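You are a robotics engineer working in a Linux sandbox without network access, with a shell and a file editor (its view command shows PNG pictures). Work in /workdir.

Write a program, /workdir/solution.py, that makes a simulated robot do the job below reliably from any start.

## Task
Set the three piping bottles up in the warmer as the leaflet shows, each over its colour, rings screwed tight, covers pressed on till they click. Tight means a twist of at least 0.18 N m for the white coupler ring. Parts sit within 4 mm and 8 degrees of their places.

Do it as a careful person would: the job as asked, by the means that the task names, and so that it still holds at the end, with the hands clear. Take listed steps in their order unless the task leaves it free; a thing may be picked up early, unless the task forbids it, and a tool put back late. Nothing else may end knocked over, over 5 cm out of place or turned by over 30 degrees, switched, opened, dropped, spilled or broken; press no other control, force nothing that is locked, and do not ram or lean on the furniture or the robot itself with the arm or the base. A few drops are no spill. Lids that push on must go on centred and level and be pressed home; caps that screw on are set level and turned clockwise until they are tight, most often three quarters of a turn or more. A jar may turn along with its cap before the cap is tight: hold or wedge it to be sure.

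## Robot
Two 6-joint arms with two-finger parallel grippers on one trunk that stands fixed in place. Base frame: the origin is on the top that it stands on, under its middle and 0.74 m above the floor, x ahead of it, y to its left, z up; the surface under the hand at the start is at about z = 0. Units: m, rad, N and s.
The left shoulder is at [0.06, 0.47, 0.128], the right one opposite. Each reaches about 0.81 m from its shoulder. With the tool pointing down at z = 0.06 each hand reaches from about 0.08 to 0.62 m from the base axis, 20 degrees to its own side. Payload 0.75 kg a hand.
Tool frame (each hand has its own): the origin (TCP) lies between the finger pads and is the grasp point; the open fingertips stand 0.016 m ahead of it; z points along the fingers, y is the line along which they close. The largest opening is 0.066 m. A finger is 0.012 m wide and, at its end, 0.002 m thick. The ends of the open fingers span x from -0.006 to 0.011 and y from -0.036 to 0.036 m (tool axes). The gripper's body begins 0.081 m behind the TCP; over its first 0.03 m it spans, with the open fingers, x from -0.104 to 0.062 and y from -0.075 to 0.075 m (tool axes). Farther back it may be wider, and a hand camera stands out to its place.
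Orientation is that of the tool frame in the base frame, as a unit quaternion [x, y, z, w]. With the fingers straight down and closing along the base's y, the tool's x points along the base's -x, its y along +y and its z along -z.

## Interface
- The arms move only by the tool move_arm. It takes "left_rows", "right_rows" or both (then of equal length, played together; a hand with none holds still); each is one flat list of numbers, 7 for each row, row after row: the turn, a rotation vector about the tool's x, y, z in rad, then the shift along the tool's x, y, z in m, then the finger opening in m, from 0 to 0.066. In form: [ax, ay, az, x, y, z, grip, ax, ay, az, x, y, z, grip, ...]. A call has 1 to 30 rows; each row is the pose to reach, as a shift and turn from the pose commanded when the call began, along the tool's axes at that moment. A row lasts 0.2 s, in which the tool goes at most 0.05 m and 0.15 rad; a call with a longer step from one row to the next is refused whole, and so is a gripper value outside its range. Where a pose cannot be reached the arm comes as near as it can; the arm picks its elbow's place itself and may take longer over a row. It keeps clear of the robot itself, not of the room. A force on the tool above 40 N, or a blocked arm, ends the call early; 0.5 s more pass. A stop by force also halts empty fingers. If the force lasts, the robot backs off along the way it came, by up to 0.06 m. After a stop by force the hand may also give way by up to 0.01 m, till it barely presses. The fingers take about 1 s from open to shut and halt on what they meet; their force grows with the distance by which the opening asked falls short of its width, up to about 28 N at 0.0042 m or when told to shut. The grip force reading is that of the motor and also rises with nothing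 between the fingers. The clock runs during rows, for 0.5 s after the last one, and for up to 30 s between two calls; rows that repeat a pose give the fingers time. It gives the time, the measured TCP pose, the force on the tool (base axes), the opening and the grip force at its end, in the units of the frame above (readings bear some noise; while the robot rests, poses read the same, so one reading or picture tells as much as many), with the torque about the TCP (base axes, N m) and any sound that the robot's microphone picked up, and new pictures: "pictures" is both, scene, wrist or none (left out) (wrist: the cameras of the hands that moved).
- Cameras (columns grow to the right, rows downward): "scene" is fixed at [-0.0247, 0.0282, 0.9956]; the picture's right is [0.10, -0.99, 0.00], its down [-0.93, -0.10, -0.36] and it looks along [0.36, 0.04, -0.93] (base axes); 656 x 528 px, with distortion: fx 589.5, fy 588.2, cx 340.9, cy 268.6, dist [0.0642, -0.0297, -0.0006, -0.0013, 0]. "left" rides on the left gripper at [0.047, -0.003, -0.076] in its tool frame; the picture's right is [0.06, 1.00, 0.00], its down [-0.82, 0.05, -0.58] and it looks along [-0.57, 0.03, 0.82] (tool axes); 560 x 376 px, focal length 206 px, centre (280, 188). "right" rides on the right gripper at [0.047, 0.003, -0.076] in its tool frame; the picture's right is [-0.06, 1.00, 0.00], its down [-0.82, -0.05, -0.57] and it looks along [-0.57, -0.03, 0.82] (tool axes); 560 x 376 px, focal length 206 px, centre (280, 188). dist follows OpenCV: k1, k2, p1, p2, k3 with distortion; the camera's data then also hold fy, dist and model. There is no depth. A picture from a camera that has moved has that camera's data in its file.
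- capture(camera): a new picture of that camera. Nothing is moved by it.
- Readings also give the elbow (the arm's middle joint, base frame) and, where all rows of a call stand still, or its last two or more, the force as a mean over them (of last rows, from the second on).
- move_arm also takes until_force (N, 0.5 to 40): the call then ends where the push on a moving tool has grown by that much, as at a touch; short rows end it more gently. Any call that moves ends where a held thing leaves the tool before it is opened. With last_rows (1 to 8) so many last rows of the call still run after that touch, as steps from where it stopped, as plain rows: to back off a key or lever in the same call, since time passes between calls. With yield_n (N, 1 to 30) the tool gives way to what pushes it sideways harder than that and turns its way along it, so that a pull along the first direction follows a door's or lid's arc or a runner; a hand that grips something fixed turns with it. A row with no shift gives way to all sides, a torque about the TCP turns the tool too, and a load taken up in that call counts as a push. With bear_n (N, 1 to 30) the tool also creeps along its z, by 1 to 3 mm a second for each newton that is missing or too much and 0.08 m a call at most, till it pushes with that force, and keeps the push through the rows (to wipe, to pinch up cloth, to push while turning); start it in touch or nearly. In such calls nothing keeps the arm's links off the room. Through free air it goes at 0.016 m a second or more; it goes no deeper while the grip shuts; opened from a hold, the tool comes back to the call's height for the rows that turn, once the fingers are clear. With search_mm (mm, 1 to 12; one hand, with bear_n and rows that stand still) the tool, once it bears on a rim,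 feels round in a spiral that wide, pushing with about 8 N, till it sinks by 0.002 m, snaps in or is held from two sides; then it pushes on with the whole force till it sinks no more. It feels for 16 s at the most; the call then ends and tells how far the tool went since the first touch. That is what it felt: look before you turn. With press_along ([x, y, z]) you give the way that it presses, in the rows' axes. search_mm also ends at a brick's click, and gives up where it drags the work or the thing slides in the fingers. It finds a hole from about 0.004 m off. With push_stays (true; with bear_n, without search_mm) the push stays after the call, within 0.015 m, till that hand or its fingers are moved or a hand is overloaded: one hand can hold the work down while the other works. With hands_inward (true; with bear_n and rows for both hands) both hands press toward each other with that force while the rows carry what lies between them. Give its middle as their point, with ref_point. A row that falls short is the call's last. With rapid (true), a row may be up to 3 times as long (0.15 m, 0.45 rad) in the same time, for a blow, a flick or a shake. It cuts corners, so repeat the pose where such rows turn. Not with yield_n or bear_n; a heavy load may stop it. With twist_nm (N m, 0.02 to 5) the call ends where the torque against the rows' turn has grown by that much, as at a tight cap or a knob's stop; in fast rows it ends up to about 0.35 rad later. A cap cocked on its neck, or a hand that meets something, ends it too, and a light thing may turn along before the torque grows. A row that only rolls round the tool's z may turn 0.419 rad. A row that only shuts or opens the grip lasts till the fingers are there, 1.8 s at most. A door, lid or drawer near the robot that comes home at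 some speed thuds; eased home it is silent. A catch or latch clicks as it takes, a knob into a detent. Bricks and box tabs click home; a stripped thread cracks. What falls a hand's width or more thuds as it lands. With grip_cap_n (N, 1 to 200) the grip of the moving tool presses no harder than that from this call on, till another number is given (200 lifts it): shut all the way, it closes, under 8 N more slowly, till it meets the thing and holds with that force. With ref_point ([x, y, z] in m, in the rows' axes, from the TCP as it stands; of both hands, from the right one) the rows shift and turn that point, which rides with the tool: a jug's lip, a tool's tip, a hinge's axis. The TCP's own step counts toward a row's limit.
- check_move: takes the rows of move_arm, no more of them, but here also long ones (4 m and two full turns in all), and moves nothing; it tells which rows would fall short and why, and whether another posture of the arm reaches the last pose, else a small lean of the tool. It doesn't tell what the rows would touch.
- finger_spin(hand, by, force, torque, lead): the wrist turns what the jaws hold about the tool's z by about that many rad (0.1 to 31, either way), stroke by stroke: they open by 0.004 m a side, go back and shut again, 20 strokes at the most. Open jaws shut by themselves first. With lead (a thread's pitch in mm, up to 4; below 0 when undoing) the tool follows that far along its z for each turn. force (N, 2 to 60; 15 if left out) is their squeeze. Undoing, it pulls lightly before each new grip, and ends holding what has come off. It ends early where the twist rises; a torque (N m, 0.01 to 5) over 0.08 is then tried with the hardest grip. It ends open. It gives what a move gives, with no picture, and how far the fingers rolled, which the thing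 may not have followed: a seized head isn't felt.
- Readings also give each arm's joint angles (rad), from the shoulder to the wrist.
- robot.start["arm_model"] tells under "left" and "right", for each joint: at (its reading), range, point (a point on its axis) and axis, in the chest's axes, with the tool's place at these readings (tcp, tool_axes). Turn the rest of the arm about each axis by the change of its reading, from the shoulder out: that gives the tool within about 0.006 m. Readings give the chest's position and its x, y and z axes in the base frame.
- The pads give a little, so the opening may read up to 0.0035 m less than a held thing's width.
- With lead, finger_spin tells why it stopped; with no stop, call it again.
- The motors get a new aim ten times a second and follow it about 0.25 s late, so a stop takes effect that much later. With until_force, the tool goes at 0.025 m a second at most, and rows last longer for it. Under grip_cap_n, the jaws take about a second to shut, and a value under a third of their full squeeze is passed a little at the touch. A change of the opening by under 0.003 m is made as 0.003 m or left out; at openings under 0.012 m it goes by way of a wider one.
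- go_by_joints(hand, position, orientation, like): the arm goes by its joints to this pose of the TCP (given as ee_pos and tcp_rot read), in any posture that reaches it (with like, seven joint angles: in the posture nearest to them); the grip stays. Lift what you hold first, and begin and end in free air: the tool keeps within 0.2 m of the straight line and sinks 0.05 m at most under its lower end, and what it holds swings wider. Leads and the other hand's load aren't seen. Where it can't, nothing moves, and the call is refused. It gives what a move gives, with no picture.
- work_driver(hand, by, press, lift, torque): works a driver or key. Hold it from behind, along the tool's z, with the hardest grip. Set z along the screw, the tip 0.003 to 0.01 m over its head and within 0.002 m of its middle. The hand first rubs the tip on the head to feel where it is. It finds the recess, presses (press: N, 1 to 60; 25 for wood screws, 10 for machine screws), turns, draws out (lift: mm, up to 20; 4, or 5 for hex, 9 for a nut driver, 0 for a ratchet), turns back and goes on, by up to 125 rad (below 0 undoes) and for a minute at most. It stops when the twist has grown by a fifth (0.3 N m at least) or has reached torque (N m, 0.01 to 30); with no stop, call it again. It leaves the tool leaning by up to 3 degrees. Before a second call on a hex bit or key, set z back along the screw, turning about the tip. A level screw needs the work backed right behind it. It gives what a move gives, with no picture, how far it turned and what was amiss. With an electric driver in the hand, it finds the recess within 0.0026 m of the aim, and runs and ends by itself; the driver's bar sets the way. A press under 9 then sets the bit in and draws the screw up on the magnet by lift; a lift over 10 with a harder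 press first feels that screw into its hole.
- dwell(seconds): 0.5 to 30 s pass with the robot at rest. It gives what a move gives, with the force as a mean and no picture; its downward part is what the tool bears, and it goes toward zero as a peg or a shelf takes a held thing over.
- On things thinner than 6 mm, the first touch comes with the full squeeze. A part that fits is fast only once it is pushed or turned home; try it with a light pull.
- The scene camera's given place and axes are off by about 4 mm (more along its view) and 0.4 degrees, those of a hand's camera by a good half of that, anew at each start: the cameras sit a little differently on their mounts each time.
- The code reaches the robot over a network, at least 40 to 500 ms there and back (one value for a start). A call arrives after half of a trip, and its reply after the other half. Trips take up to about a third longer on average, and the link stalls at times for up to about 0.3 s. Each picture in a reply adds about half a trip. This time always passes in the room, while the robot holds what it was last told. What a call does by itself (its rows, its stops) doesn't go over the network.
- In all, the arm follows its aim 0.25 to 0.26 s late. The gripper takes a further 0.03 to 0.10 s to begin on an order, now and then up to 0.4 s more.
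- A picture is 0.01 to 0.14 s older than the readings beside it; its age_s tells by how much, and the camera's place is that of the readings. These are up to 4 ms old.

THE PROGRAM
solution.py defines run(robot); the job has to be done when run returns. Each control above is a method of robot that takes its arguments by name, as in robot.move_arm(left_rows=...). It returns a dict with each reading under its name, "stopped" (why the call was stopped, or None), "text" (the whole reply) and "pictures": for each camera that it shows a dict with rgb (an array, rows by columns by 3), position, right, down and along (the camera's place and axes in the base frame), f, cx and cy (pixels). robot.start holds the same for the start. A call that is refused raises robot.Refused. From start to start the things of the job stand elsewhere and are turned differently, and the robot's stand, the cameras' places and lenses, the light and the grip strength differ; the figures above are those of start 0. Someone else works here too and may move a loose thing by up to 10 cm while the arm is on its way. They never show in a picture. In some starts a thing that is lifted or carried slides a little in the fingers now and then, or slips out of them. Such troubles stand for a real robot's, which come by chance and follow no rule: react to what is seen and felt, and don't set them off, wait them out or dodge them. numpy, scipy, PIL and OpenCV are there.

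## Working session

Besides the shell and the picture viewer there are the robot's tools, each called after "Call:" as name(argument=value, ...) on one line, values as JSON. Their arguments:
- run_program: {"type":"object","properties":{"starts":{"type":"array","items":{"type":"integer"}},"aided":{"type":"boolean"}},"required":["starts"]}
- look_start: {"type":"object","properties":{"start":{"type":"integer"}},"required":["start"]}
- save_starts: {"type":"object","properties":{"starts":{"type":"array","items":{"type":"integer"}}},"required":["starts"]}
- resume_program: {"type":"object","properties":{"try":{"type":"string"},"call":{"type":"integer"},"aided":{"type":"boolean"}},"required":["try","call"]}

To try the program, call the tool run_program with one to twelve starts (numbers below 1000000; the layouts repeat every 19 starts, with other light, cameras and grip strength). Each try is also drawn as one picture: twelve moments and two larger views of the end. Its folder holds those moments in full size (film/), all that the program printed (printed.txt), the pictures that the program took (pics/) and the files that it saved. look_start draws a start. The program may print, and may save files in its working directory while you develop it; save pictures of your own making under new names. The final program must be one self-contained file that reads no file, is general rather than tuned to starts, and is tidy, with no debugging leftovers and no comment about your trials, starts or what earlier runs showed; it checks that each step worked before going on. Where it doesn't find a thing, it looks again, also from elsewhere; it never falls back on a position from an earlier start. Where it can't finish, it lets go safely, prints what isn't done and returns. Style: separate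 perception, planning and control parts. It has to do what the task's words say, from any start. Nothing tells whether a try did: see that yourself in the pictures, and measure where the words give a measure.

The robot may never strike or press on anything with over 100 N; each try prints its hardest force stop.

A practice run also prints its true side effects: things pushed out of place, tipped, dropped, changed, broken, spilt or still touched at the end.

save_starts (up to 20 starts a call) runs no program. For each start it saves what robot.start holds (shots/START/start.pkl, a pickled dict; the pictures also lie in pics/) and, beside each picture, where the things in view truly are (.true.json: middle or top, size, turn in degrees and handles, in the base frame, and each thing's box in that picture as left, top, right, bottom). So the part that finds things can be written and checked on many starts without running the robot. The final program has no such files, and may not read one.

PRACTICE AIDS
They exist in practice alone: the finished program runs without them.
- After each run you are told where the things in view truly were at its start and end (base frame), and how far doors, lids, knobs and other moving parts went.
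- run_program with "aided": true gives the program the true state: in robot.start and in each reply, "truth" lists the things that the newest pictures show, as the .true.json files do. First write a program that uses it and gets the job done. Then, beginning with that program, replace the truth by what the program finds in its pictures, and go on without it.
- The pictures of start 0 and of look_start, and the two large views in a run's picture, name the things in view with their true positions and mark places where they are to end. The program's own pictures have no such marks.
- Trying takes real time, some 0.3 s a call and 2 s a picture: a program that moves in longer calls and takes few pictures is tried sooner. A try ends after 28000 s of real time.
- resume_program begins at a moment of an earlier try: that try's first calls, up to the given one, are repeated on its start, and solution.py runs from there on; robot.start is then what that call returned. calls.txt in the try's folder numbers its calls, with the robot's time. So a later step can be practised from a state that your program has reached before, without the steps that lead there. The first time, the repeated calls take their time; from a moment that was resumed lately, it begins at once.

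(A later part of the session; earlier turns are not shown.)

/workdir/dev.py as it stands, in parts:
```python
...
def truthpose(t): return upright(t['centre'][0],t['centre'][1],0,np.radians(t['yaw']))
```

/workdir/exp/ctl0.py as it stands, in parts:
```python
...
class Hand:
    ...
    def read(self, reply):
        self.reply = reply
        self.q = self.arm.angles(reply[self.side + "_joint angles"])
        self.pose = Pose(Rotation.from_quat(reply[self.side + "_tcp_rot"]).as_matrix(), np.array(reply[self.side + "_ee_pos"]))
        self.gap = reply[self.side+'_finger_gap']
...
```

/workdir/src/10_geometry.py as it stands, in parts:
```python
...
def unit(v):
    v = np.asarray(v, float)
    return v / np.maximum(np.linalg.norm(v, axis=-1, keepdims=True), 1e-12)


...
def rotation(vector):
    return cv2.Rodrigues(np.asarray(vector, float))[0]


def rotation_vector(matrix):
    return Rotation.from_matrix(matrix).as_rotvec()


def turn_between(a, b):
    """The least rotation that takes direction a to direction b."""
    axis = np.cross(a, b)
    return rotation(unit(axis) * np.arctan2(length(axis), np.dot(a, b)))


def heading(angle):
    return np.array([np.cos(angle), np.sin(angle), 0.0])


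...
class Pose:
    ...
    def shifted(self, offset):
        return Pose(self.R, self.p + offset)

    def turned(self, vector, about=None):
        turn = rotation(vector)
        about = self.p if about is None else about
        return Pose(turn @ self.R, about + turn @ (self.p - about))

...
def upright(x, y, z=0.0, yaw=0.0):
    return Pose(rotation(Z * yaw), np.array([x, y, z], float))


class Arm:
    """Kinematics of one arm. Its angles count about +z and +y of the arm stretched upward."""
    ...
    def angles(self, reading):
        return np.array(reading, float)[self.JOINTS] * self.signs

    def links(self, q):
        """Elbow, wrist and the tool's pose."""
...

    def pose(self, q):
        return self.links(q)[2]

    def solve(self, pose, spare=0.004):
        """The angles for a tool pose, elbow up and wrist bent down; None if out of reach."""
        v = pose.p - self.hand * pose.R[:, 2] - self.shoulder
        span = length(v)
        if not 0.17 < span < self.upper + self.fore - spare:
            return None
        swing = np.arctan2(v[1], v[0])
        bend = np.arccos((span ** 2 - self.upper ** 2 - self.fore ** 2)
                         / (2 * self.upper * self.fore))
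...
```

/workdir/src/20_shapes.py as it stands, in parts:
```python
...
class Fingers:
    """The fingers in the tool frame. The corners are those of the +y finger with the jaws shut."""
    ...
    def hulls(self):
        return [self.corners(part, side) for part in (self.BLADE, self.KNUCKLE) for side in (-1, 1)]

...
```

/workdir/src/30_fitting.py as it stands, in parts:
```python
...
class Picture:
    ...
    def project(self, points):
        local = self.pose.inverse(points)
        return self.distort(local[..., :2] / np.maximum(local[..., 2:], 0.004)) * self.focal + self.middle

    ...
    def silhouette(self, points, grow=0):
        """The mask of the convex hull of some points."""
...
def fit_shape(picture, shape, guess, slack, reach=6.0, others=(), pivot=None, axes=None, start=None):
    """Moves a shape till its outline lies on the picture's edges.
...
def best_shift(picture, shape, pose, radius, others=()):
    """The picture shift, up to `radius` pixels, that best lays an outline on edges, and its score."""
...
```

```bash
cd /workdir; cat src/20_shapes.py src/30_fitting.py; cat exp/ctl0.py; cat dev.py; cat mont.py
```

```text
# ----------------------------------------------------------------------------
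# Shapes of the things and of the fingers
# ----------------------------------------------------------------------------
# What a colour does across an edge, going outward: lightness, blueness, greenness.
ANY = (0.0, 0.0, 0.0)
OFF_DARK = (1.0, 0.0, 0.0)
OFF_LIGHT = (-1.0, 0.0, 0.0)
OFF_WHITE = (-0.7, -0.7, 0.0)
OFF_STEEL = (0.0, -1.0, 0.0)
OFF_BLACK = (0.85, -0.5, 0.0)


def edge(points, tangents, outward, change):
    """Outline samples, one to a row: point, tangent, outward direction, colour change."""
    points = np.atleast_2d(points)
    return np.hstack([np.broadcast_to(np.asarray(part, float), points.shape)
                      for part in (points, tangents, outward, change)])


def straight_edge(a, b, outward, change, spacing, trim=0.0):
    a, b = np.asarray(a, float), np.asarray(b, float)
    span = length(b - a)
    count = max(2, int((span - 2 * trim) / spacing))
    shares = (trim + (np.arange(count) + 0.5) / count * (span - 2 * trim)) / span
    return edge(a + shares[:, None] * (b - a), unit(b - a), outward, change)


def box_distance(points, centre, half):
    over = np.abs(points - centre) - half
    return np.linalg.norm(np.maximum(over, 0), axis=-1) + np.minimum(over.max(-1), 0)


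def box_corners(centre, half):
    return np.array(list(itertools.product((-1, 1), repeat=3))) * half + centre


def box_outline(eye, centre, half, rounding, change, spacing, creases=False):
    """The silhouette of a box with rounded edges, with the creases of its top if asked."""
    centre, core = np.asarray(centre, float), np.asarray(half) - rounding
    axes, parts = np.eye(3), []
    for along, (i, j) in enumerate(((1, 2), (0, 2), (0, 1))):
        for si, sj in itertools.product((-1, 1), repeat=2):
            corner = centre + si * core[i] * axes[i] + sj * core[j] * axes[j]
            sight = eye - corner
            facing = int(si * sight[i] > rounding) + int(sj * sight[j] > rounding)
            if facing == 0 or (facing == 2 and not (creases and along != 2)):
                continue
            side = unit(np.cross(axes[along], sight))
            side *= np.sign(side @ (si * axes[i] + sj * axes[j])) or 1
            middle, reach = corner + rounding * side, core[along] * axes[along]
            parts.append(straight_edge(middle - reach, middle + reach, side,
                                       change if facing == 1 else ANY, spacing, spacing / 2))
    return parts


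@dataclass(frozen=True)
class Turned:
    """A body of revolution about z, given by (radius, height) pairs from its foot up."""
    profile: tuple
    rims: tuple
    flanks: tuple
    bore: tuple = (0.0, 0.0, 0.0)
    spacing: float = 0.0015

    @property
    def height(self):
        return self.profile[-1][1]

    @property
    def radius(self):
        return max(r for r, _ in self.profile)

    @property
    def hull(self):
        ring = np.exp(2j * np.pi * np.arange(16) / 16)
        return np.array([(r * c.real, r * c.imag, z) for r, z in self.profile for c in ring])

    def distance(self, points):
        r, z = np.hypot(points[..., 0], points[..., 1]), points[..., 2]
        radii, heights = np.array(self.profile).T
        side = r - np.interp(z, heights, radii)
        end = np.maximum(heights[0] - z, z - heights[-1])
        return np.hypot(np.maximum(side, 0), np.maximum(end, 0)) + np.minimum(np.maximum(side, end), 0)

    def hides(self, points):
        radius, low, high = self.bore
        hollow = ((np.hypot(points[..., 0], points[..., 1]) < radius + 2e-4)
                  & (points[..., 2] > low) & (points[..., 2] < high))
        return (self.distance(points) < -2e-4) & ~hollow

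    def outline(self, eye):
        parts = []
        for r, z, change in self.rims:
            turn = np.arange(0, 2 * np.pi, 2 * np.pi / max(12, int(2 * np.pi * r / self.spacing)))
            out = np.c_[np.cos(turn), np.sin(turn), 0 * turn]
            parts.append(edge(out * r + Z * z, np.cross(Z, out), out, change))
        for (r0, z0), (r1, z1), change in self.flanks:
            grazing = (r0 + (r1 - r0) / (z1 - z0) * (eye[2] - z0)) / np.hypot(eye[0], eye[1])
            if abs(grazing) < 0.95:
                for sign in (-1, 1):
                    out = heading(np.arctan2(eye[1], eye[0]) + sign * np.arccos(grazing))
                    parts.append(straight_edge(out * r0 + Z * z0, out * r1 + Z * z1, out,
                                               change, self.spacing))
        return np.vstack(parts)


RING = Turned(profile=((0.0185, 0.0), (0.0185, 0.016)),
              rims=((0.0185, 0.016, OFF_LIGHT), (0.0096, 0.016, OFF_DARK), (0.0185, 0.0, OFF_WHITE)),
              flanks=(((0.0185, 0.0), (0.0185, 0.016), OFF_WHITE),),
              bore=(0.0096, -1.0, 1.0))
TIP = Turned(profile=((0.009, 0.0), (0.009, 0.005), (0.0125, 0.005), (0.0125, 0.0065),
                      (0.0085, 0.0065), (0.0085, 0.016), (0.0065, 0.016), (0.002, 0.041)),
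             rims=((0.0125, 0.0065, OFF_STEEL), (0.0085, 0.016, OFF_STEEL), (0.002, 0.041, OFF_STEEL)),
             flanks=(((0.0065, 0.016), (0.002, 0.041), ANY),),
             spacing=0.001)
COVER = Turned(profile=((0.01, 0.0), (0.01, 0.022), (0.008, 0.026)),
               rims=((0.01, 0.0, OFF_BLACK), (0.008, 0.026, OFF_BLACK)),
               flanks=(((0.01, 0.0), (0.01, 0.022), OFF_BLACK),
                       ((0.01, 0.022), (0.008, 0.026), OFF_BLACK)),
               spacing=0.001)
NECK = Turned(profile=((0.014, 0.076), (0.014, 0.092)),
              rims=((0.014, 0.092, OFF_LIGHT), (0.0105, 0.092, OFF_DARK)),
              flanks=(((0.014, 0.078), (0.014, 0.092), ANY),),
              bore=(0.0105, 0.0, 1.0))


class BottleShape:
    """A square bottle with rounded edges and a round neck."""
    centre, half, rounding = np.array([0, 0, 0.038]), np.array([0.02, 0.02, 0.038]), 0.005
    height, radius = NECK.height, 0.026
    hull = np.vstack([box_corners(centre, half - 0.002), NECK.hull])

    def distance(self, points):
        body = box_distance(points, self.centre, self.half - self.rounding) - self.rounding
        return np.minimum(body, NECK.distance(points))

    def hides(self, points):
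        body = box_distance(points, self.centre, self.half - self.rounding) - self.rounding
        return (body < -3e-4) | NECK.hides(points)

    def outline(self, eye):
        return np.vstack(box_outline(eye, self.centre, self.half, self.rounding, ANY, 0.002)
                         + [NECK.outline(eye)])


class WarmerShape:
    """A box with three square sockets along x; the colour labels are on its -y side."""
    centre, half = np.array([0, 0, 0.023]), np.array([0.12, 0.042, 0.023])
    height, radius = 0.046, 0.127
    pitch, socket, floor = 0.076, 0.021, 0.016
    hull = box_corners(centre, half)

    def distance(self, points):
        return box_distance(points, self.centre, self.half)

    def hides(self, points):
        across = np.abs(points[..., 0] - self.pitch * np.round(points[..., 0] / self.pitch).clip(-1, 1))
        hollow = (np.maximum(across, np.abs(points[..., 1])) < self.socket + 3e-4) & (
            points[..., 2] > self.floor - 3e-4)
        return (self.distance(points) < -3e-4) & ~hollow

    def outline(self, eye):
        parts = box_outline(eye, self.centre, self.half, 0.0, OFF_BLACK, 0.004, creases=True)
        for slot, out in itertools.product((-1, 0, 1), (X, Y, -X, -Y)):
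            middle = X * slot * self.pitch + Z * self.height + out * self.socket
            reach = np.cross(Z, out) * self.socket
            parts.append(straight_edge(middle - reach, middle + reach, out, ANY, 0.003, 0.002))
        return np.vstack(parts)


BOTTLE, WARMER = BottleShape(), WarmerShape()


class Fingers:
    """The fingers in the tool frame. The corners are those of the +y finger with the jaws shut."""
    TIP_NEAR, TIP_FAR = (0.0083, 0.0, 0.016), (-0.002, 0.0, 0.016)
    BACK_END, BACK_ROOT = (0.0083, 0.0017, 0.016), (0.0175, 0.0236, -0.033)
    FAR_ROOT = (-0.025, 0.006, -0.051)
    BLADE = (TIP_NEAR, TIP_FAR, BACK_END, BACK_ROOT, FAR_ROOT, (0.0185, 0.0057, -0.0376),
             (-0.0206, 0.007, -0.059), (0.018, 0.007, -0.058))
    KNUCKLE = ((0.027, 0.0058, -0.044), (0.027, 0.027, -0.044), (0.026, 0.027, -0.055),
               (0.018, 0.035, -0.06), (0.018, 0.035, -0.075), (-0.015, 0.007, -0.075),
               (-0.0206, 0.007, -0.059), (0.0185, 0.0057, -0.0376), (0.018, 0.027, -0.038))

    def __init__(self, gap):
        self.gap = gap

    def corners(self, corners, side):
        return (np.array(corners) + Y * self.gap / 2) * (1, side, 1)

    def hulls(self):
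        return [self.corners(part, side) for part in (self.BLADE, self.KNUCKLE) for side in (-1, 1)]

    def hides(self, points):
        return np.zeros(points.shape[:-1], bool)

    def outline(self, eye):
        parts = []
        for side in (-1, 1):
            near, far, end, root, far_root = self.corners(
                (self.TIP_NEAR, self.TIP_FAR, self.BACK_END, self.BACK_ROOT, self.FAR_ROOT), side)
            parts += [straight_edge(near, far, -side * Y, OFF_DARK, 0.0006, 0.001),
                      straight_edge(end, end + 0.85 * (root - end), X, OFF_DARK, 0.0015, 0.002),
                      straight_edge(far, far + 0.9 * (far_root - far), -X, OFF_DARK, 0.002, 0.002)]
        return np.vstack(parts)


# ----------------------------------------------------------------------------
# Perception: pictures, and fitting a shape's outline to their edges
# ----------------------------------------------------------------------------
COLOUR_AXES = np.array([[1 / 3, 1 / 3, 1 / 3], [-1, 0, 1], [-0.5, 1, -0.5]])


def tones(rgb):
    """Lightness, blueness and greenness on a log scale; shade changes the first alone."""
    return np.log(np.maximum(rgb, 0) + 10) @ COLOUR_AXES.T


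class Picture:
    def __init__(self, data, pose=None):
        self.rgb = np.asarray(data["rgb"], np.float32)
        self.smooth = cv2.GaussianBlur(self.rgb, (0, 0), 0.6)
        axes = np.array([data["right"], data["down"], data["along"]], float).T
        self.pose = pose or Pose(Rotation.from_matrix(axes).as_matrix(), np.array(data["position"], float))
        self.focal = np.array([data["f"], data.get("fy", data["f"])], float)
        self.middle = np.array([data["cx"], data["cy"]], float) - 0.5
        self.lens = np.array(data.get("dist", np.zeros(5)), float)
        self.hidden = np.zeros(self.rgb.shape[:2], np.uint8)

    def distort(self, xy):
        if not self.lens.any():
            return xy
        k1, k2, p1, p2, k3 = self.lens
        x, y = xy[..., 0], xy[..., 1]
        rr = np.minimum(x * x + y * y, 1.2)
        radial = 1 + rr * (k1 + rr * (k2 + rr * k3))
        return np.stack([x * radial + 2 * p1 * x * y + p2 * (rr + 2 * x * x),
                         y * radial + p1 * (rr + 2 * y * y) + 2 * p2 * x * y], -1)

    def project(self, points):
        local = self.pose.inverse(points)
        return self.distort(local[..., :2] / np.maximum(local[..., 2:], 0.004)) * self.focal + self.middle

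    def ray(self, pixels):
        seen = (np.asarray(pixels, float) - self.middle) / self.focal
        xy = seen
        for _ in range(5):
            xy = xy + seen - self.distort(xy)
        return np.concatenate([xy, np.ones_like(xy[..., :1])], -1) @ self.pose.R.T

    def at_height(self, pixels, z):
        ray = self.ray(pixels)
        return self.pose.p + ray * (z - self.pose.p[2]) / np.minimum(ray[..., 2:], -1e-3)

    def silhouette(self, points, grow=0):
        """The mask of the convex hull of some points."""
        mask = np.zeros_like(self.hidden)
        if (self.pose.inverse(points)[:, 2] > 0.004).any():
            corners = cv2.convexHull((self.project(points).clip(-3000, 3000) * 8).round().astype(np.int32))
            cv2.fillConvexPoly(mask, corners, 1, shift=3)
            if grow:
                cv2.polylines(mask, [corners], True, 1, 2 * grow + 1, shift=3)
        return mask

    def shows(self, pixels, border=3):
        rows, columns = self.hidden.shape
        u, v = pixels[..., 0].round().astype(int), pixels[..., 1].round().astype(int)
        inside = (u >= border) & (u < columns - border) & (v >= border) & (v < rows - border)
        return inside & (self.hidden[v.clip(0, rows - 1), u.clip(0, columns - 1)] == 0)

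    def sample(self, pixels, image=None):
        pixels = np.asarray(pixels, np.float32).reshape(-1, pixels.shape[-2], 2) if pixels.ndim != 3 \
            else pixels.astype(np.float32)
        return cv2.remap(self.smooth if image is None else image, pixels[..., 0], pixels[..., 1],
                         cv2.INTER_LINEAR, borderMode=cv2.BORDER_REPLICATE)


@dataclass
class Outline:
    """The samples of a shape's outline that a picture should show."""
    points: np.ndarray
    pixels: np.ndarray
    normals: np.ndarray
    changes: np.ndarray


def visible_outline(picture, shape, pose, others=()):
    samples = shape.outline(pose.inverse(picture.pose.p))
    points = pose(samples[:, :3])
    pixels = picture.project(points)
    keep = picture.shows(pixels) & (picture.pose.inverse(points)[:, 2] > 0.01)
    samples, points, pixels = samples[keep], points[keep], pixels[keep]
    steps = np.r_[0.001, np.arange(0.002, 0.02, 0.002), np.arange(0.02, 0.13, 0.005)]
    sight = points[:, None] + unit(picture.pose.p - points)[:, None] * steps[:, None]
    keep = np.ones(len(points), bool)
    for body, place in [(shape, pose), *others]:
        keep &= ~body.hides(place.inverse(sight)).any(1)
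    samples, points, pixels = samples[keep], points[keep], pixels[keep]
    tangents = unit(picture.project(points + 1e-4 * samples[:, 3:6] @ pose.R.T) - pixels)
    normals = tangents[:, ::-1] * (1, -1)
    outward = picture.project(points + 1e-4 * samples[:, 6:9] @ pose.R.T) - pixels
    normals *= np.where((normals * outward).sum(1) < 0, -1, 1)[:, None]
    return Outline(samples[:, :3], pixels, normals, samples[:, 9:])


def edge_evidence(step, changes):
    """How well colour steps (samples by places by 3) agree with the expected changes: 0 to 1."""
    known = changes.any(1)[:, None]
    size = np.where(known, np.maximum((step * changes[:, None]).sum(-1), 0), np.linalg.norm(step, axis=-1))
    return size ** 2 / (size ** 2 + 0.14 ** 2)


def edges_near(picture, outline, reach):
    """The edges along each sample's normal: their offsets in pixels, and their evidence."""
    offsets = np.arange(-reach - 1.5, reach + 1.6, 0.5)
    line = outline.pixels[:, None] + offsets[:, None] * outline.normals[:, None]
    beside = (outline.normals[:, ::-1] * (1, -1))[:, None]
    colours = sum(picture.sample(line + k * beside) for k in (-1, 0, 1)) / 3
    slope = np.linalg.norm(colours[:, 2:] - colours[:, :-2], axis=-1)
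    before, peak, after = slope[:, 1:-3], slope[:, 2:-2], slope[:, 3:-1]
    crest = (peak > before) & (peak >= after)
    fine = 0.25 * (before - after) / np.minimum(before - 2 * peak + after, -1e-6)
    shade = tones(colours)
    evidence = edge_evidence(shade[:, 6:] - shade[:, :-6], outline.changes)
    return offsets[3:-3] + fine * crest, evidence * crest * picture.shows(line[:, 3:-3], 1)


@dataclass
class Fit:
    pose: Pose
    score: float
    count: int
    information: np.ndarray = None


def fit_shape(picture, shape, guess, slack, reach=6.0, others=(), pivot=None, axes=None, start=None):
    """Moves a shape till its outline lies on the picture's edges.

    slack: how far the guess may be off, as three shifts along and three turns about `axes`,
    the turns taken about `pivot`. The score is the share of the outline that found its edge.
    """
    axes = np.eye(3) if axes is None else axes
    pivot = guess.p if pivot is None else pivot
    slack = np.maximum(np.asarray(slack, float), 1e-6)
    pose, fit = start or guess, Fit(guess, 0.0, 0)
    for band in [reach / 2 ** k for k in range(6) if reach / 2 ** k > 2] + [2.0, 2.0]:
        outline = visible_outline(picture, shape, pose, others)
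        if len(outline.points) < 8:
            return Fit(guess, 0.0, 0)
        offsets, evidence = edges_near(picture, outline, np.ceil(band * 1.3))
        for width in (band / 2, band / 2, band / 3, band / 4):
            points = pose(outline.points)
            pixels = picture.project(points)
            here = ((pixels - outline.pixels) * outline.normals).sum(1)
            weights = evidence * np.exp(-0.5 * ((offsets - here[:, None]) / width) ** 2)
            mass = weights.sum(1)
            miss = (weights * offsets).sum(1) / (mass + 1e-9) - here
            trust = mass / (mass + 0.25) / width ** 2 / 3
            centre = (pose @ guess.inverse)(pivot)
            gradient = np.stack([((picture.project(points + 1e-4 * axis) - pixels) * outline.normals).sum(1)
                                 for axis in np.eye(3)], 1) / 1e-4
            jacobian = np.hstack([gradient @ axes, np.cross(points - centre, gradient) @ axes])
            moved = np.r_[(centre - pivot) @ axes, rotation_vector(pose.R @ guess.R.T) @ axes]
            information = jacobian.T @ (jacobian * trust[:, None])
            step = np.linalg.solve(information + np.diag(slack ** -2),
                                   jacobian.T @ (trust * miss) - moved / slack ** 2)
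            pose = pose.turned(axes @ step[3:], centre).shifted(axes @ step[:3])
        near = np.abs(offsets - here[:, None]) < 1.2
        fit = Fit(pose, float((evidence * near).max(1).mean()), len(points), information)
    return fit


def best_shift(picture, shape, pose, radius, others=()):
    """The picture shift, up to `radius` pixels, that best lays an outline on edges, and its score."""
    outline = visible_outline(picture, shape, pose, others)
    if len(outline.points) < 8:
        return np.zeros(2), 0.0
    chosen = slice(None, None, max(1, len(outline.points) // 90))
    pixels, normals, changes = outline.pixels[chosen], outline.normals[chosen], outline.changes[chosen]
    stride = max(1.5, radius / 14)
    steps = np.arange(-radius, radius + 0.1, stride)
    shifts = np.array(list(itertools.product(steps, steps)))
    shifts = shifts[np.linalg.norm(shifts, axis=1) <= radius]
    image = tones(cv2.GaussianBlur(picture.rgb, (0, 0), stride / 2)).astype(np.float32)
    places = pixels[:, None] + shifts
    across = normals[:, None] * stride
    beside = across[..., ::-1] * (1, -1)
    step = picture.sample(places + across, image) - picture.sample(places - across, image)
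    drift = picture.sample(places + beside, image) - picture.sample(places - beside, image)
    straight = np.clip(1 - np.linalg.norm(drift, axis=-1) / (np.linalg.norm(step, axis=-1) + 1e-6), 0, 1)
    shown = picture.shows(places)
    scores = np.where(shown, edge_evidence(step / 2, changes) * straight, 0.15).mean(0)
    best = np.argmax(scores * (1 - 0.15 * (shifts ** 2).sum(1) / radius ** 2))
    return shifts[best], float(scores[best])

import pickle, time
DEAD_BAND = np.array([4.5, 15, 11, 4.3, 5, 4.3]) * 1e-3
LOG=[]
class Hand:
    def __init__(self, robot, side):
        self.robot, self.side = robot, side
        self.arm = Arm(robot.start, side)
        self.grip = 0.066
        self.lag = np.zeros(6)
        self.read(robot.start)
    def read(self, reply):
        self.reply = reply
        self.q = self.arm.angles(reply[self.side + "_joint angles"])
        self.pose = Pose(Rotation.from_quat(reply[self.side + "_tcp_rot"]).as_matrix(), np.array(reply[self.side + "_ee_pos"]))
        self.gap = reply[self.side+'_finger_gap']
    def play(self, path, grip=None, tag='', **options):
        self.grip = self.grip if grip is None else grip
        path=list(path)
        while path:
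            part, path = path[:30], path[30:]
            begin = self.arm.pose(self.q + self.lag).inverse
            rows, lag, before = [], self.lag, self.q
            for q in part:
                step = q - before
                lag = np.where(np.abs(step) > 0.0008, np.sign(step) * DEAD_BAND, lag)
                row = begin @ self.arm.pose(q + lag)
                rows += [*rotation_vector(row.R), *row.p, self.grip]
                before = q
            q0=self.q
            reply = self.robot.move_arm(**{self.side + "_rows": [float(v) for v in rows]}, **({k:v for k,v in options.items() if k!='pictures'} if path else options))
            self.read(reply)
            self.lag = np.clip(q + lag - self.q, -DEAD_BAND, DEAD_BAND)
            LOG.append(dict(side=self.side,tag=tag,rep=reply,q0=q0,qt=q,q=self.q,lag=lag))
            if reply['stopped']: break
        T=self.arm.pose(q)
        print(tag,self.side[0],'t=%.1f'%reply['clock'],self.pose.p,'err mm',((self.pose.p-T.p)*1e3).round(1),'q mrad',((self.q-q)*1e3).round(),'F',reply[self.side+'_contact_force'],'gap',self.gap,reply[self.side+'_finger_force'],reply['stopped'] or '',reply.get('sound',''))
        return reply
    def joints(self, q, hold=0, **kw):
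        n=2
        while True:
            path=[self.q+(q-self.q)*s for s in np.linspace(0,1,n+1)]
            P=[self.arm.pose(x) for x in path]
            g=np.array([a.gap_to(b) for a,b in zip(P,P[1:])]).max(0)
            if g[0]<.075 and g[1]<.22: break
            n+=1
        return self.play(path[1:]+[q]*hold,rapid=True,**kw)
    def go(self, pose, **kw): return self.joints(self.arm.solve(pose), **kw)
    def line(self, pose, step=.02, hold=0, **kw):
        P=self.arm.pose(self.q)
        d,a=P.gap_to(pose); n=max(1,int(np.ceil(max(d/step,a/.08))))
        path=[self.arm.solve(P.toward(pose,(i+1)/n),.001) for i in range(n)]
        return self.play(path+[path[-1]]*hold, **kw)
def save(): pickle.dump(LOG,open('log.pkl','wb'))
import glob,pickle,json,sys,time
for f in sorted(glob.glob('/workdir/src/*.py')): exec(compile(open(f).read(),f,'exec'))
np.set_printoptions(precision=2,suppress=True,linewidth=160)
from mont import mont
def draw(pic,items,scale=2,gamma=.7,crop=None):
    im=(255*(pic.rgb/255)**gamma).astype(np.uint8)[...,::-1].copy()
    im[pic.hidden>0]=im[pic.hidden>0]*.6+[60,0,0]
    im=cv2.resize(im,None,fx=scale,fy=scale,interpolation=cv2.INTER_CUBIC)
    for k,it in enumerate(items):
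        o=visible_outline(pic,it[0],it[1],it[2] if len(it)>2 else ())
        for u in o.pixels: cv2.circle(im,tuple((((u+.5)*scale-.5)*16).round().astype(int).tolist()),10 if scale<4 else 16,[(0,255,0),(0,0,255),(255,255,0),(255,0,255)][k%4],-1,cv2.LINE_AA,4)
    if crop is not None:
        c,r=crop; x,y=int(c[0]*scale),int(c[1]*scale); r=int(r*scale); im=np.pad(im,((r,r),(r,r),(0,0))); x=min(max(x,0),im.shape[1]-2*r);y=min(max(y,0),im.shape[0]-2*r); im=im[y:y+2*r,x:x+2*r].copy()
    return im
def tcp(rep,s): return Pose(Rotation.from_quat(rep[s+'_tcp_rot']).as_matrix(),np.array(rep[s+'_ee_pos']))
def truthpose(t): return upright(t['centre'][0],t['centre'][1],0,np.radians(t['yaw']))
import sys,cv2,numpy as np
def mont(files,out,cols=3,scale=1.0,crop=None):
    ims=[]
    for f in files:
        im=cv2.imread(f) if isinstance(f,str) else f
        if crop: im=im[crop[1]:crop[3],crop[0]:crop[2]]
        im=cv2.resize(im,None,fx=scale,fy=scale,interpolation=cv2.INTER_CUBIC)
        if isinstance(f,str): cv2.putText(im,f.split('/')[-1][:-4],(5,18),0,.6,(0,255,255),1)
        ims.append(im)
    H=max(i.shape[0] for i in ims);W=max(i.shape[1] for i in ims)
    rows=(len(ims)+cols-1)//cols
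    o=np.zeros((H*rows,W*cols,3),np.uint8)
    for k,i in enumerate(ims): o[k//cols*H:k//cols*H+i.shape[0],k%cols*W:k%cols*W+i.shape[1]]=i
    cv2.imwrite(out,o)
if __name__=='__main__':
    import argparse
    a=argparse.ArgumentParser();a.add_argument('f',nargs='+');a.add_argument('-o',default='viz/m.png');a.add_argument('-c',type=int,default=3);a.add_argument('-s',type=float,default=1);a.add_argument('--crop')
    a=a.parse_args();mont(a.f,a.o,a.c,a.s,[int(x) for x in a.crop.split(',')] if a.crop else None)
```

```bash
cd /workdir; ls start0/pics shots/0/pics runs runs/003_start0 runs/003_start0/pics; cat shots/0/pics/000_scene.true.json | head -c 3000; python3 - <<'E'
import pickle
s=pickle.load(open('shots/0/start.pkl','rb'))
print(s.keys())
print(s['text'][:1500])
E
cat exp/e3.py
```

```text
runs:
002_start1
003_start0
004_start0
005_start0
005_start3
005_start5
005_start9

runs/003_start0:
calls.txt
film
film.png
log.pkl
pics
printed.txt
solution.py

runs/003_start0/pics:
000_left.json
000_left.png
000_right.json
000_right.png
000_scene.json
000_scene.png
001_left.json
001_left.png
003_left.json
003_left.png
003_scene.json
003_scene.png
004_left.json
004_left.png
005_left.json
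005_left.png
006_left.json
006_left.png
009_left.json
009_left.png
010_left.json
010_left.png
012_left.json
012_left.png
012_scene.json
012_scene.png
013_left.json
013_left.png
014_left.json
014_left.png
016_left.json
016_left.png
018_left.json
018_left.png
020_right.json
020_right.png
020_scene.json
020_scene.png
021_right.json
021_right.png
022_right.json
022_right.png
025_right.json
025_right.png
029_right.json
029_right.png
030_right.json
030_right.png
030_scene.json
030_scene.png
032_scene.json
032_scene.png

shots/0/pics:
000_left.json
000_left.png
000_left.true.json
000_right.json
000_right.png
000_right.true.json
000_scene.json
000_scene.png
000_scene.true.json

start0/pics:
000_left.json
000_left.png
000_right.json
000_right.png
000_scene.json
000_scene.png
{"time_s": 0.0, "things": [{"name": "melt warmer", "centre": [0.434, 0.107, 0.023], "size": [0.24, 0.084, 0.046], "yaw": -104.0, "tilt": 0, "foot_top_z": [0.0, 0.046], "box": [259, 203, 398, 269]}, {"name": "orange piping bottle", "centre": [0.215, 0.224, 0.046], "size": [0.04, 0.04, 0.092], "yaw": -149.0, "tilt": 0, "foot_top_z": [0.0, 0.092], "box": [225, 311, 260, 350]}, {"name": "steel piping tip", "centre": [0.234, 0.095, 0.021], "size": [0.025, 0.025, 0.041], "yaw": 19.0, "tilt": 0, "foot_top_z": [0.0, 0.041], "box": [314, 324, 329, 339]}, {"name": "green piping bottle", "centre": [0.316, 0.331, 0.046], "size": [0.04, 0.04, 0.092], "yaw": -113.0, "tilt": 0, "foot_top_z": [0.0, 0.092], "box": [171, 249, 211, 289]}, {"name": "steel piping tip", "centre": [0.332, 0.15, 0.021], "size": [0.025, 0.025, 0.041], "yaw": 105.0, "tilt": 0, "foot_top_z": [0.0, 0.041], "box": [291, 269, 305, 283]}, {"name": "purple piping bottle", "centre": [0.421, 0.425, 0.046], "size": [0.04, 0.04, 0.092], "yaw": 165.0, "tilt": 0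, "foot_top_z": [0.0, 0.092], "box": [132, 189, 164, 217]}, {"name": "steel piping tip", "centre": [0.439, -0.136, 0.021], "size": [0.025, 0.025, 0.041], "yaw": 95.0, "tilt": 0, "foot_top_z": [0.0, 0.041], "box": [452, 228, 464, 244]}, {"name": "white coupler ring", "centre": [0.314, 0.018, 0.008], "size": [0.037, 0.037, 0.016], "yaw": -108.0, "tilt": 0, "foot_top_z": [0.0, 0.016], "box": [359, 282, 380, 304]}, {"name": "black tip cover", "centre": [0.142, 0.153, 0.01], "size": [0.02, 0.02, 0.026], "yaw": -17.0, "tilt": 90, "foot_top_z": [0.0, 0.02], "box": [272, 372, 288, 391]}, {"name": "white coupler ring", "centre": [0.388, -0.27, 0.008], "size": [0.037, 0.037, 0.016], "yaw": 155.0, "tilt": 0, "foot_top_z": [0.0, 0.016], "box": [522, 259, 545, 281]}, {"name": "black tip cover", "centre": [0.268, -0.194, 0.01], "size": [0.02, 0.02, 0.026], "yaw": -66.0, "tilt": 90, "foot_top_z": [0.0, 0.02], "box": [480, 323, 498, 338]}, {"name": "white coupler ring", "centre": [0.128, -0.001, 0.008], "size": [0.037, 0.037, 0.016], "yaw": -109.0, "tilt": 0, "foot_top_z": [0.0, 0.016], "box": [360, 388, 383, 412]}, {"name": "black tip cover", "centre": [0.083, -0.109, 0.01], "size": [0.02, 0.02, 0.026], "yaw": -78.0, "tilt": 90, "foot_top_z": [0.0, 0.02], "box": [426, 428, 444, 442]}, {"name": "nozzle block", "centre": [0.36, -0.11, 0.007], "size": [0.15, 0.044, 0.014], "yaw": -90.0, "tilt": 0, "foot_top_z": [0.0, 0.014], "box": [400, 260, 486, 292]}, {"name": "leaflet", "centre": [0.637, 0.181, 0.133], "size": [0.42, 0.193, 0.265], "yaw": -95.0, "tilt": 0, "foot_top_z": [0.0, 0.265], "box": [172, -5, 429, 193]}]}dict_keys(['stopped', 'text', 'clock', 'left_ee_pos', 'left_tcp_rot', 'left_contact_force', 'left_ft_torque', 'left_finger_gap', 'left_finger_force', 'left_joint angles', 'left_elbow',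 'right_ee_pos', 'right_tcp_rot', 'right_contact_force', 'right_ft_torque', 'right_finger_gap', 'right_finger_force', 'right_joint angles', 'right_elbow', 'chest position', 'chest axes', 'pictures', 'arm_model'])
clock: 0.0
left_ee_pos: [0.3291, 0.1257, 0.2258]
left_tcp_rot: [0.003, 1.0, 0.006, -0.005]
left_contact_force: [-0.5, -1.2, 0.1]
left_ft_torque: [0.02, -0.02, 0.01]
left_finger_gap: 0.0661
left_finger_force: 0.0
left_joint angles: [0.908, 0.284, 0.0, 1.199, 0.0, 1.676, 0.901]
left_elbow: [0.1469, 0.359, 0.399]
right_ee_pos: [0.3379, -0.1009, 0.2258]
right_tcp_rot: [-0.002, 1.0, -0.005, -0.004]
right_contact_force: [0.6, 0.2, 0.3]
right_ft_torque: [0.03, -0.02, -0.03]
right_finger_gap: 0.0661
right_finger_force: 0.0
right_joint angles: [0.925, 0.384, 0.0, 1.047, 0.002, 1.724, 0.92]
right_elbow: [0.161, -0.336, 0.3839]
chest position: [0.0001, 0.0001, 0.1282]
chest axes: [[1.0, 0.0004, 0.0], [-0.0004, 1.0, 0.0], [0.0, 0.0, 1.0]]
def run(robot):
    t0=time.time()
    truth=robot.start['truth']; w=[t for t in truth if 'warmer' in t['name']][0]; lf=[t for t in truth if 'leaf' in t['name']][0]
    H={s:Hand(robot,s) for s in('left','right')}
    rng=np.random.default_rng(1)
    def park(h,**kw):
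        sg=1 if h.side=='left' else -1
        q=h.arm.solve(Pose(tool_axes(sg*1.2),h.arm.shoulder*[1,1,0]+heading(sg*1.2)*.28+Z*.28)); h.joints(q,tag='park',**kw)
    park(H['right']); park(H['left'],pictures='both')
    for h in H.values():
        for g in (.066,.05,.037,.02,.008): h.play([h.q]*3,grip=g,pictures='wrist',tag='gap')
        h.play([h.q],grip=.066)
    for s,N in (('left',22),('right',8)):
        h=H[s]; Q=[]
        for _ in range(5000):
            R=tool_axes(rng.uniform(-np.pi,np.pi),rng.choice([0,0,-.25,.4,.7]),rng.choice([0,0,0,.25,-.25]))
            look=R@unit([-.25,0,.95]); p=np.array(w['centre'])-look*rng.uniform(.2,.34)-R@[.047,0,-.075]
            if p[2]<.15: continue
            T=Pose(R,p); q=h.arm.solve(T,.01)
            if q is None or abs(q[5])>2.6 or q[4]<.3: continue
            C=T(list(itertools.product([-.11,.07],[-.08,.08],[-.2,-.08]))); C=np.vstack([C,T([0,0,.02])])
            if (C[:,0]-.5*C[:,2]).max()>lf['centre'][0]-.15 or np.hypot(C[:,0],C[:,1]).min()<.13 or C[:,2].min()<.13: continue
            Q.append(q)
            if len(Q)==N: break
        Q.sort(key=lambda q:q[5])
        if not Q: continue
        q=Q[0].copy(); q[1]-=.3; h.joints(q,tag='via')
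        for k,q in enumerate(Q):
            h.joints(q,pictures='wrist',tag='cal',hold=1)
            if k%6==3:
                T=h.arm.pose(q)
                for d in ([.002,0,0],[0,.002,0],[0,0,-.003],[-.001,-.001,0],[0,0,-.02]):
                    T=T.shifted(np.array(d))
                    if h.arm.solve(T) is not None: h.line(T,pictures='wrist',tag='cal_small',hold=1)
        q=h.q.copy(); q[1]-=.3; h.joints(q,tag='via'); park(h)
    print(time.time()-t0); save()
```

View /workdir/start0/pics/000_scene.png

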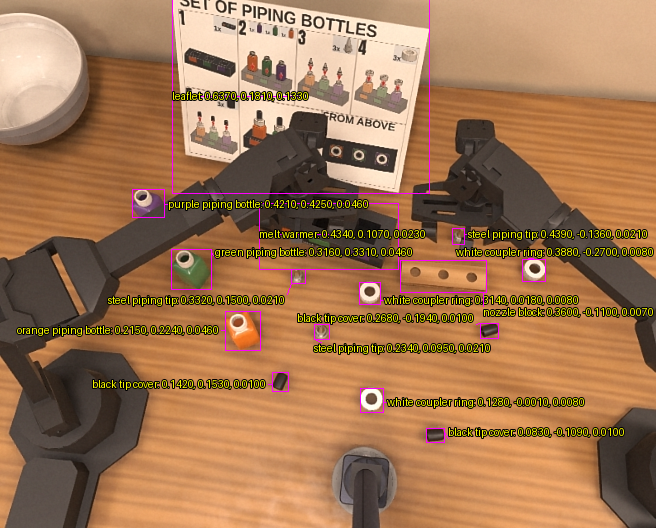

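```bash
cd /workdir; python3 - <<'E'
import re
s=open('src/10_geometry.py').read()
s=s.replace('''    def pose(self, q):
        return self.links(q)[2]
''','''    def pose(self, q):
        return self.links(q)[2]

    def twists(self, q, point):
        """How a point that rides with the tool shifts and turns for each joint, a column each."""
        elbow, wrist, tool = self.links(q)
        across, fore = heading(q[0] + np.pi / 2), unit(wrist - elbow)
        axes = np.array([Z, across, across, fore, rotation(fore * q[3]) @ across, tool.R[:, 2]])
        pivots = np.array([self.shoulder, self.shoulder, elbow, wrist, wrist, wrist])
        return np.hstack([np.cross(axes, point - pivots), axes]).T
''')
open('src/10_geometry.py','w').write(s)
E
cat > src/40_calibration.py <<'E'


# ----------------------------------------------------------------------------
# Perception: calibrating the arms and their cameras on the fingers and the warmer
# ----------------------------------------------------------------------------
SIDES = ("left", "right")


def read_pose(reply, side):
    return Pose(Rotation.from_quat(reply[side + "_tcp_rot"]).as_matrix(),
                np.array(reply[side + "_ee_pos"], float))


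def free_twists(axes, pivot, point):
    """How a point shifts and turns for shifts along, and turns about, three axes through a pivot."""
    return np.block([[axes, np.cross(axes.T, point - pivot).T], [np.zeros((3, 3)), axes]])


class Calibration:
    """A Kalman filter over each arm's joint offsets and camera mount, and the warmer's place."""

    OFFSET_SPREAD = (0.015, 0.008, 0.008, 0.04, 0.04, 0.02)
    MOUNT_SPREAD = (0.0025, 0.0025, 0.0025, 0.005, 0.005, 0.005)
    JOINT_NOISE = (0.0008, 0.0008, 0.0008, 0.0015, 0.0015, 0.001)
    FIT_NOISE = (0.0004, 0.0004, 0.0004, 0.002, 0.002, 0.002)
    OFFSETS = {"left": slice(0, 6), "right": slice(12, 18)}
    MOUNTS = {"left": slice(6, 12), "right": slice(18, 24)}
    PLACE = slice(24, 27)

    def __init__(self, start):
        self.arms = {side: Arm(start, side) for side in SIDES}
        self.given = {side: read_pose(start, side).inverse @ Picture(start["pictures"][side]).pose
                      for side in SIDES}
        self.state = np.zeros(27)
        self.spread = np.diag(np.r_[(self.OFFSET_SPREAD + self.MOUNT_SPREAD) * 2, 1, 1, 1] ** 2)

    def offsets(self, side):
        return self.state[self.OFFSETS[side]]

    def mount(self, side):
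        """The camera's pose in the tool frame."""
        change = self.state[self.MOUNTS[side]]
        return self.given[side].turned(change[3:]).shifted(change[:3])

    @property
    def warmer(self):
        x, y, yaw = self.state[self.PLACE]
        return upright(x, y, 0, yaw)

    def place_warmer(self, pose, slack):
        self.state[self.PLACE] = *pose.p[:2], pose.yaw
        self.spread[self.PLACE, :] = self.spread[:, self.PLACE] = 0
        self.spread[self.PLACE, self.PLACE] = np.diag(np.array([slack, slack, 4 * slack]) ** 2)

    def weigh(self, fit, expected, jacobian, noise):
        """Takes in a fit, unless it is at odds with what is known. Tells whether it was taken."""
        miss = np.r_[fit.pose.p - expected.p, rotation_vector(fit.pose.R @ expected.R.T)]
        doubt = noise + jacobian @ self.spread @ jacobian.T
        weight = np.linalg.solve(np.eye(6) + fit.information @ doubt, fit.information)
        self.last = miss, miss @ weight @ miss
        if miss @ weight @ miss > 30:
            return False
        gain = self.spread @ jacobian.T @ weight
        self.state = self.state + gain @ miss
        self.spread = self.spread - gain @ jacobian @ self.spread
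        self.spread = (self.spread + self.spread.T) / 2
        return True

    def see_fingers(self, side, q, fit):
        tool = self.arms[side].pose(q)
        jacobian = np.zeros((6, 27))
        jacobian[:, self.MOUNTS[side]] = -free_twists(tool.R, tool(self.mount(side).p), tool.p)
        return self.weigh(fit, tool, jacobian, np.diag(np.array(self.FIT_NOISE) ** 2))

    def see_warmer(self, side, q, fit):
        tool, warmer = self.arms[side].pose(q), self.warmer
        joints = self.arms[side].twists(q, warmer.p)
        jacobian = np.zeros((6, 27))
        jacobian[:, self.OFFSETS[side]] = -joints
        jacobian[:, self.MOUNTS[side]] = -free_twists(tool.R, tool(self.mount(side).p), warmer.p)
        jacobian[[0, 1, 5], self.PLACE] = np.eye(3)
        noise = (joints * np.array(self.JOINT_NOISE) ** 2) @ joints.T
        return self.weigh(fit, warmer, jacobian, noise + np.diag(np.array(self.FIT_NOISE) ** 2))
E
cat > t_cal.py <<'E'
from dev import *
usef=int(sys.argv[1])
for S in (0,3,5,9):
    st=pickle.load(open(f'shots/{S}/start.pkl','rb')); L=pickle.load(open(f'runs/005_start{S}/log.pkl','rb'))
    if S==0: print(Arm(st,'left').limits)
    C=Calibration(st); w=[t for t in json.load(open(f'shots/{S}/pics/000_scene.true.json'))['things'] if 'warmer' in t['name']][0]
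    C.place_warmer(truthpose(w),.003)
    out=[];ff=[]
    for e in L:
        s=e['side']; rep=e['rep']
        if s not in rep['pictures']: continue
        def pic():
            q=C.arms[s].angles(rep[s+'_joint angles'])+C.offsets(s); T=C.arms[s].pose(q)
            return q,T,Picture(rep['pictures'][s],T@C.mount(s))
        F=Fingers(rep[s+'_finger_gap'])
        q,T,P=pic()
        if e['tag']=='gap' and rep[s+'_finger_gap']>.015 and usef:
            f=fit_shape(P,F,T,[.003]*3+[.006]*3,reach=10,pivot=P.pose.p)
            G=free_twists(np.eye(3),T.p,P.pose.p); f.information=G.T@f.information@G
            ok=C.see_fingers(s,q,f); ff.append((round(f.score,2),round(C.last[1],1)))
        if e['tag']=='cal':
            for h in F.hulls(): P.hidden|=P.silhouette(T(h),4)
            W=C.warmer
            sh,sc=best_shift(P,WARMER,W,25)
            u=P.project(W(WARMER.centre)); R=turn_between(unit(P.ray(u)),unit(P.ray(u+sh)))
            g=W.turned(rotation_vector(R),P.pose.p)
            f=fit_shape(P,WARMER,g,[.01]*3+[.06]*3,reach=8)
            if f.score>.5:
                ok=C.see_warmer(s,q,f); out.append(np.r_[C.last[0]*1e3,C.last[1],f.score])
    out=np.array(out); print(S,ff); print('chi2',out[:,6].round()); print('rms',np.sqrt((out[6:20,:6]**2).mean(0)))
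    print(C.state[:12]*1e3); print(C.state[12:24]*1e3); print('sd',np.sqrt(np.diag(C.spread))[:12]*1e3)
E
python3 t_cal.py 1; python3 t_cal.py 0
```

```text
[[-3.05  3.05]
 [-1.82  1.22]
 [ 0.03  3.11]
 [-3.05  3.05]
 [-1.83  2.2 ]
 [-3.05  3.05]]
0 [(0.88, np.float64(1.3)), (0.85, np.float64(1.1)), (0.87, np.float64(3.3)), (0.92, np.float64(1.8)), (0.98, np.float64(4.1)), (0.98, np.float64(1.3)), (0.98, np.float64(4.5)), (0.98, np.float64(3.1))]
chi2 [  2.   4.   3.   8.   9.   2.  11.   8.   7.  11.   9.   4.   6.   5.  10.   6.   6.   8.   1.   2. 141.   1.   5.   2.  17.   4.   9.  15.   4.   2.]
rms [ 0.96  0.83  0.88  7.53 11.65  2.79]
[-13.52  -0.53  -5.02  16.39  -5.52   2.     0.3   -0.95  -2.64   0.81   1.14  -0.74]
[ 11.15  -1.39   0.88 -45.17  19.05   0.25  -0.68  -0.55  -3.32  -4.88   7.34   2.35]
sd [1.57 1.72 2.48 0.96 1.45 3.01 0.19 0.23 0.23 0.84 0.85 1.61]
3 [(0.89, np.float64(2.4)), (0.93, np.float64(0.8)), (0.87, np.float64(2.3)), (0.77, np.float64(12.9)), (0.91, np.float64(1.7)), (0.98, np.float64(0.9)), (0.98, np.float64(2.6)), (0.98, np.float64(12.7))]
chi2 [ 4. 10. 10. 19.  8.  3.  3.  7.  4. 11.  6.  4. 10.  6.  5.  7. 13. 12. 10.  3. 13.  5.  7.  6.  4.  1. 17.  4. 11. 14.]
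rms [0.79 0.89 0.57 6.05 8.85 2.01]
[-19.25  -2.32   1.86  58.48  29.16 -16.23  -1.54   2.65   0.83   1.    -4.06  -1.8 ]
[ 10.76  -5.3   -0.69 -15.8   19.86 -33.93   1.06  -1.39  -1.88  -0.97   2.61   0.55]
sd [1.65 1.36 1.8  0.83 1.3  2.6  0.18 0.22 0.21 0.84 0.82 1.55]
5 [(0.82, np.float64(3.6)), (0.72, np.float64(1.7)), (0.75, np.float64(1.1)), (0.82, np.float64(11.3)), (0.97, np.float64(1.0)), (0.97, np.float64(1.2)), (0.97, np.float64(0.8)), (0.97, np.float64(18.7))]
chi2 [ 5. 61.  7.  3.  4.  5.  4.  3.  4.  2.  9.  3.  4.  3.  4.  2.  3.  1.  1. 10.  7.  8.  0.  3. 15. 11. 22. 23.  8. 11.]
rms [ 0.87  0.66  0.48  6.29 10.1   1.72]
[-16.44  -3.83   2.97  36.98 -36.9   12.95  -3.27   1.22   1.44  -3.84   1.52  -1.11]
[ 12.28  -5.58  -1.97 -39.46 -20.91   7.45  -0.79  -1.28   1.13   0.17  -0.01   0.81]
sd [1.58 1.66 2.3  1.22 1.35 3.53 0.19 0.22 0.23 0.86 0.88 1.71]
9 [(0.91, np.float64(1.9)), (0.86, np.float64(1.1)), (0.89, np.float64(1.2)), (0.93, np.float64(2.4)), (0.98, np.float64(1.8)), (0.98, np.float64(1.3)), (0.98, np.float64(1.4)), (0.98, np.float64(5.2))]
chi2 [ 0.  1.  1.  2.  3.  5.  3.  2.  6.  3.  4.  6.  5.  8. 20. 10.  4.  9.  3.  7. 11.  6.  8. 11. 17. 22.  9.  5.  8.  2.]
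rms [1.05 0.86 0.62 4.72 8.61 1.76]
[-0.34 -2.95  2.16  6.72 -1.01 17.46 -1.5   0.01 -2.78  1.19 -1.45 -1.19]
[-20.43  -5.19   3.78  38.26  14.37 -25.16   0.41  -2.89   1.    -0.82  -0.96   2.  ]
sd [1.69 1.42 2.03 0.85 1.38 2.87 0.18 0.23 0.22 0.84 0.79 1.54]
[[-3.05  3.05]
 [-1.82  1.22]
 [ 0.03  3.11]
 [-3.05  3.05]
 [-1.83  2.2 ]
 [-3.05  3.05]]
0 []
chi2 [  2.   2.   3.   6.   6.   1.   7.   7.   6.   8.   3.   4.   5.   7.  13.   7.   5.   6.   1.   2. 161.   1.   5.   3.  16.   1.   4.  12.   6.   2.]
rms [ 0.81  0.62  0.93  7.23 11.18  2.46]
[-15.94   3.21  -5.83  16.72  -5.15  -2.37   1.13  -1.18  -4.19   0.16  -1.56   0.16]
[ 12.67  -0.57  -0.14 -46.84  20.36   4.19   0.45  -0.65  -3.88  -6.51   4.81   0.4 ]
sd [2.37 1.92 2.49 0.98 1.5  5.6  0.31 0.39 0.48 1.1  1.1  4.83]
3 []
chi2 [ 3.  8.  6. 19.  7.  2.  2.  3.  3.  7.  3.  1.  5.  2.  2.  2.  3.  5.  5.  1.  7.  3.  6.  4.  3.  2.  3.  4.  4.  4.]
rms [0.64 0.69 0.49 5.33 5.8  2.02]
[-20.88  -0.87   4.24  59.54  26.34 -15.55  -0.61   2.72  -0.35   1.17  -7.17  -1.38]
[ 13.85   0.95  -4.36 -18.11  18.74 -27.44   2.06  -0.61  -4.31   1.18  -1.61  -1.65]
sd [1.84 1.43 1.85 0.85 1.38 5.36 0.27 0.38 0.36 1.1  1.03 4.83]
5 []
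chi2 [ 4. 42.  4.  3.  2.  1.  3.  1.  3.  2.  2.  1.  6.  0.  1.  4.  3.  1.  1.  9.  4.  4.  1.  4.  9.  5. 10.  5.  6.  8.]
rms [ 0.56  0.66  0.54  5.09 10.88  1.29]
[-20.9   -0.07   2.51  36.54 -37.73   7.42  -2.49   1.29  -0.03  -3.35  -0.98   0.35]
[ 16.66  -0.43  -3.65 -42.5  -18.83  13.03   0.83  -0.22  -1.6    3.06  -6.47   0.83]
sd [1.78 1.87 2.32 1.23 1.41 5.74 0.29 0.36 0.46 1.08 1.11 4.83]
9 []
chi2 [1. 1. 1. 2. 2. 3. 2. 4. 4. 2. 2. 5. 5. 3. 9. 2. 1. 6. 3. 5. 6. 4. 5. 3. 1. 8. 5. 2. 3. 1.]
rms [0.95 0.64 0.61 4.78 6.56 2.07]
[-1.41  1.97  1.59  7.74 -2.79 15.8  -0.98  0.3  -4.85  1.18 -3.77  0.94]
[-18.14   3.4   -0.52  36.36  14.36 -20.16   1.8   -3.08  -1.6   -0.08  -7.07  -0.78]
sd [1.82 1.6  2.06 0.87 1.43 5.55 0.28 0.41 0.45 1.13 0.97 4.83]
```

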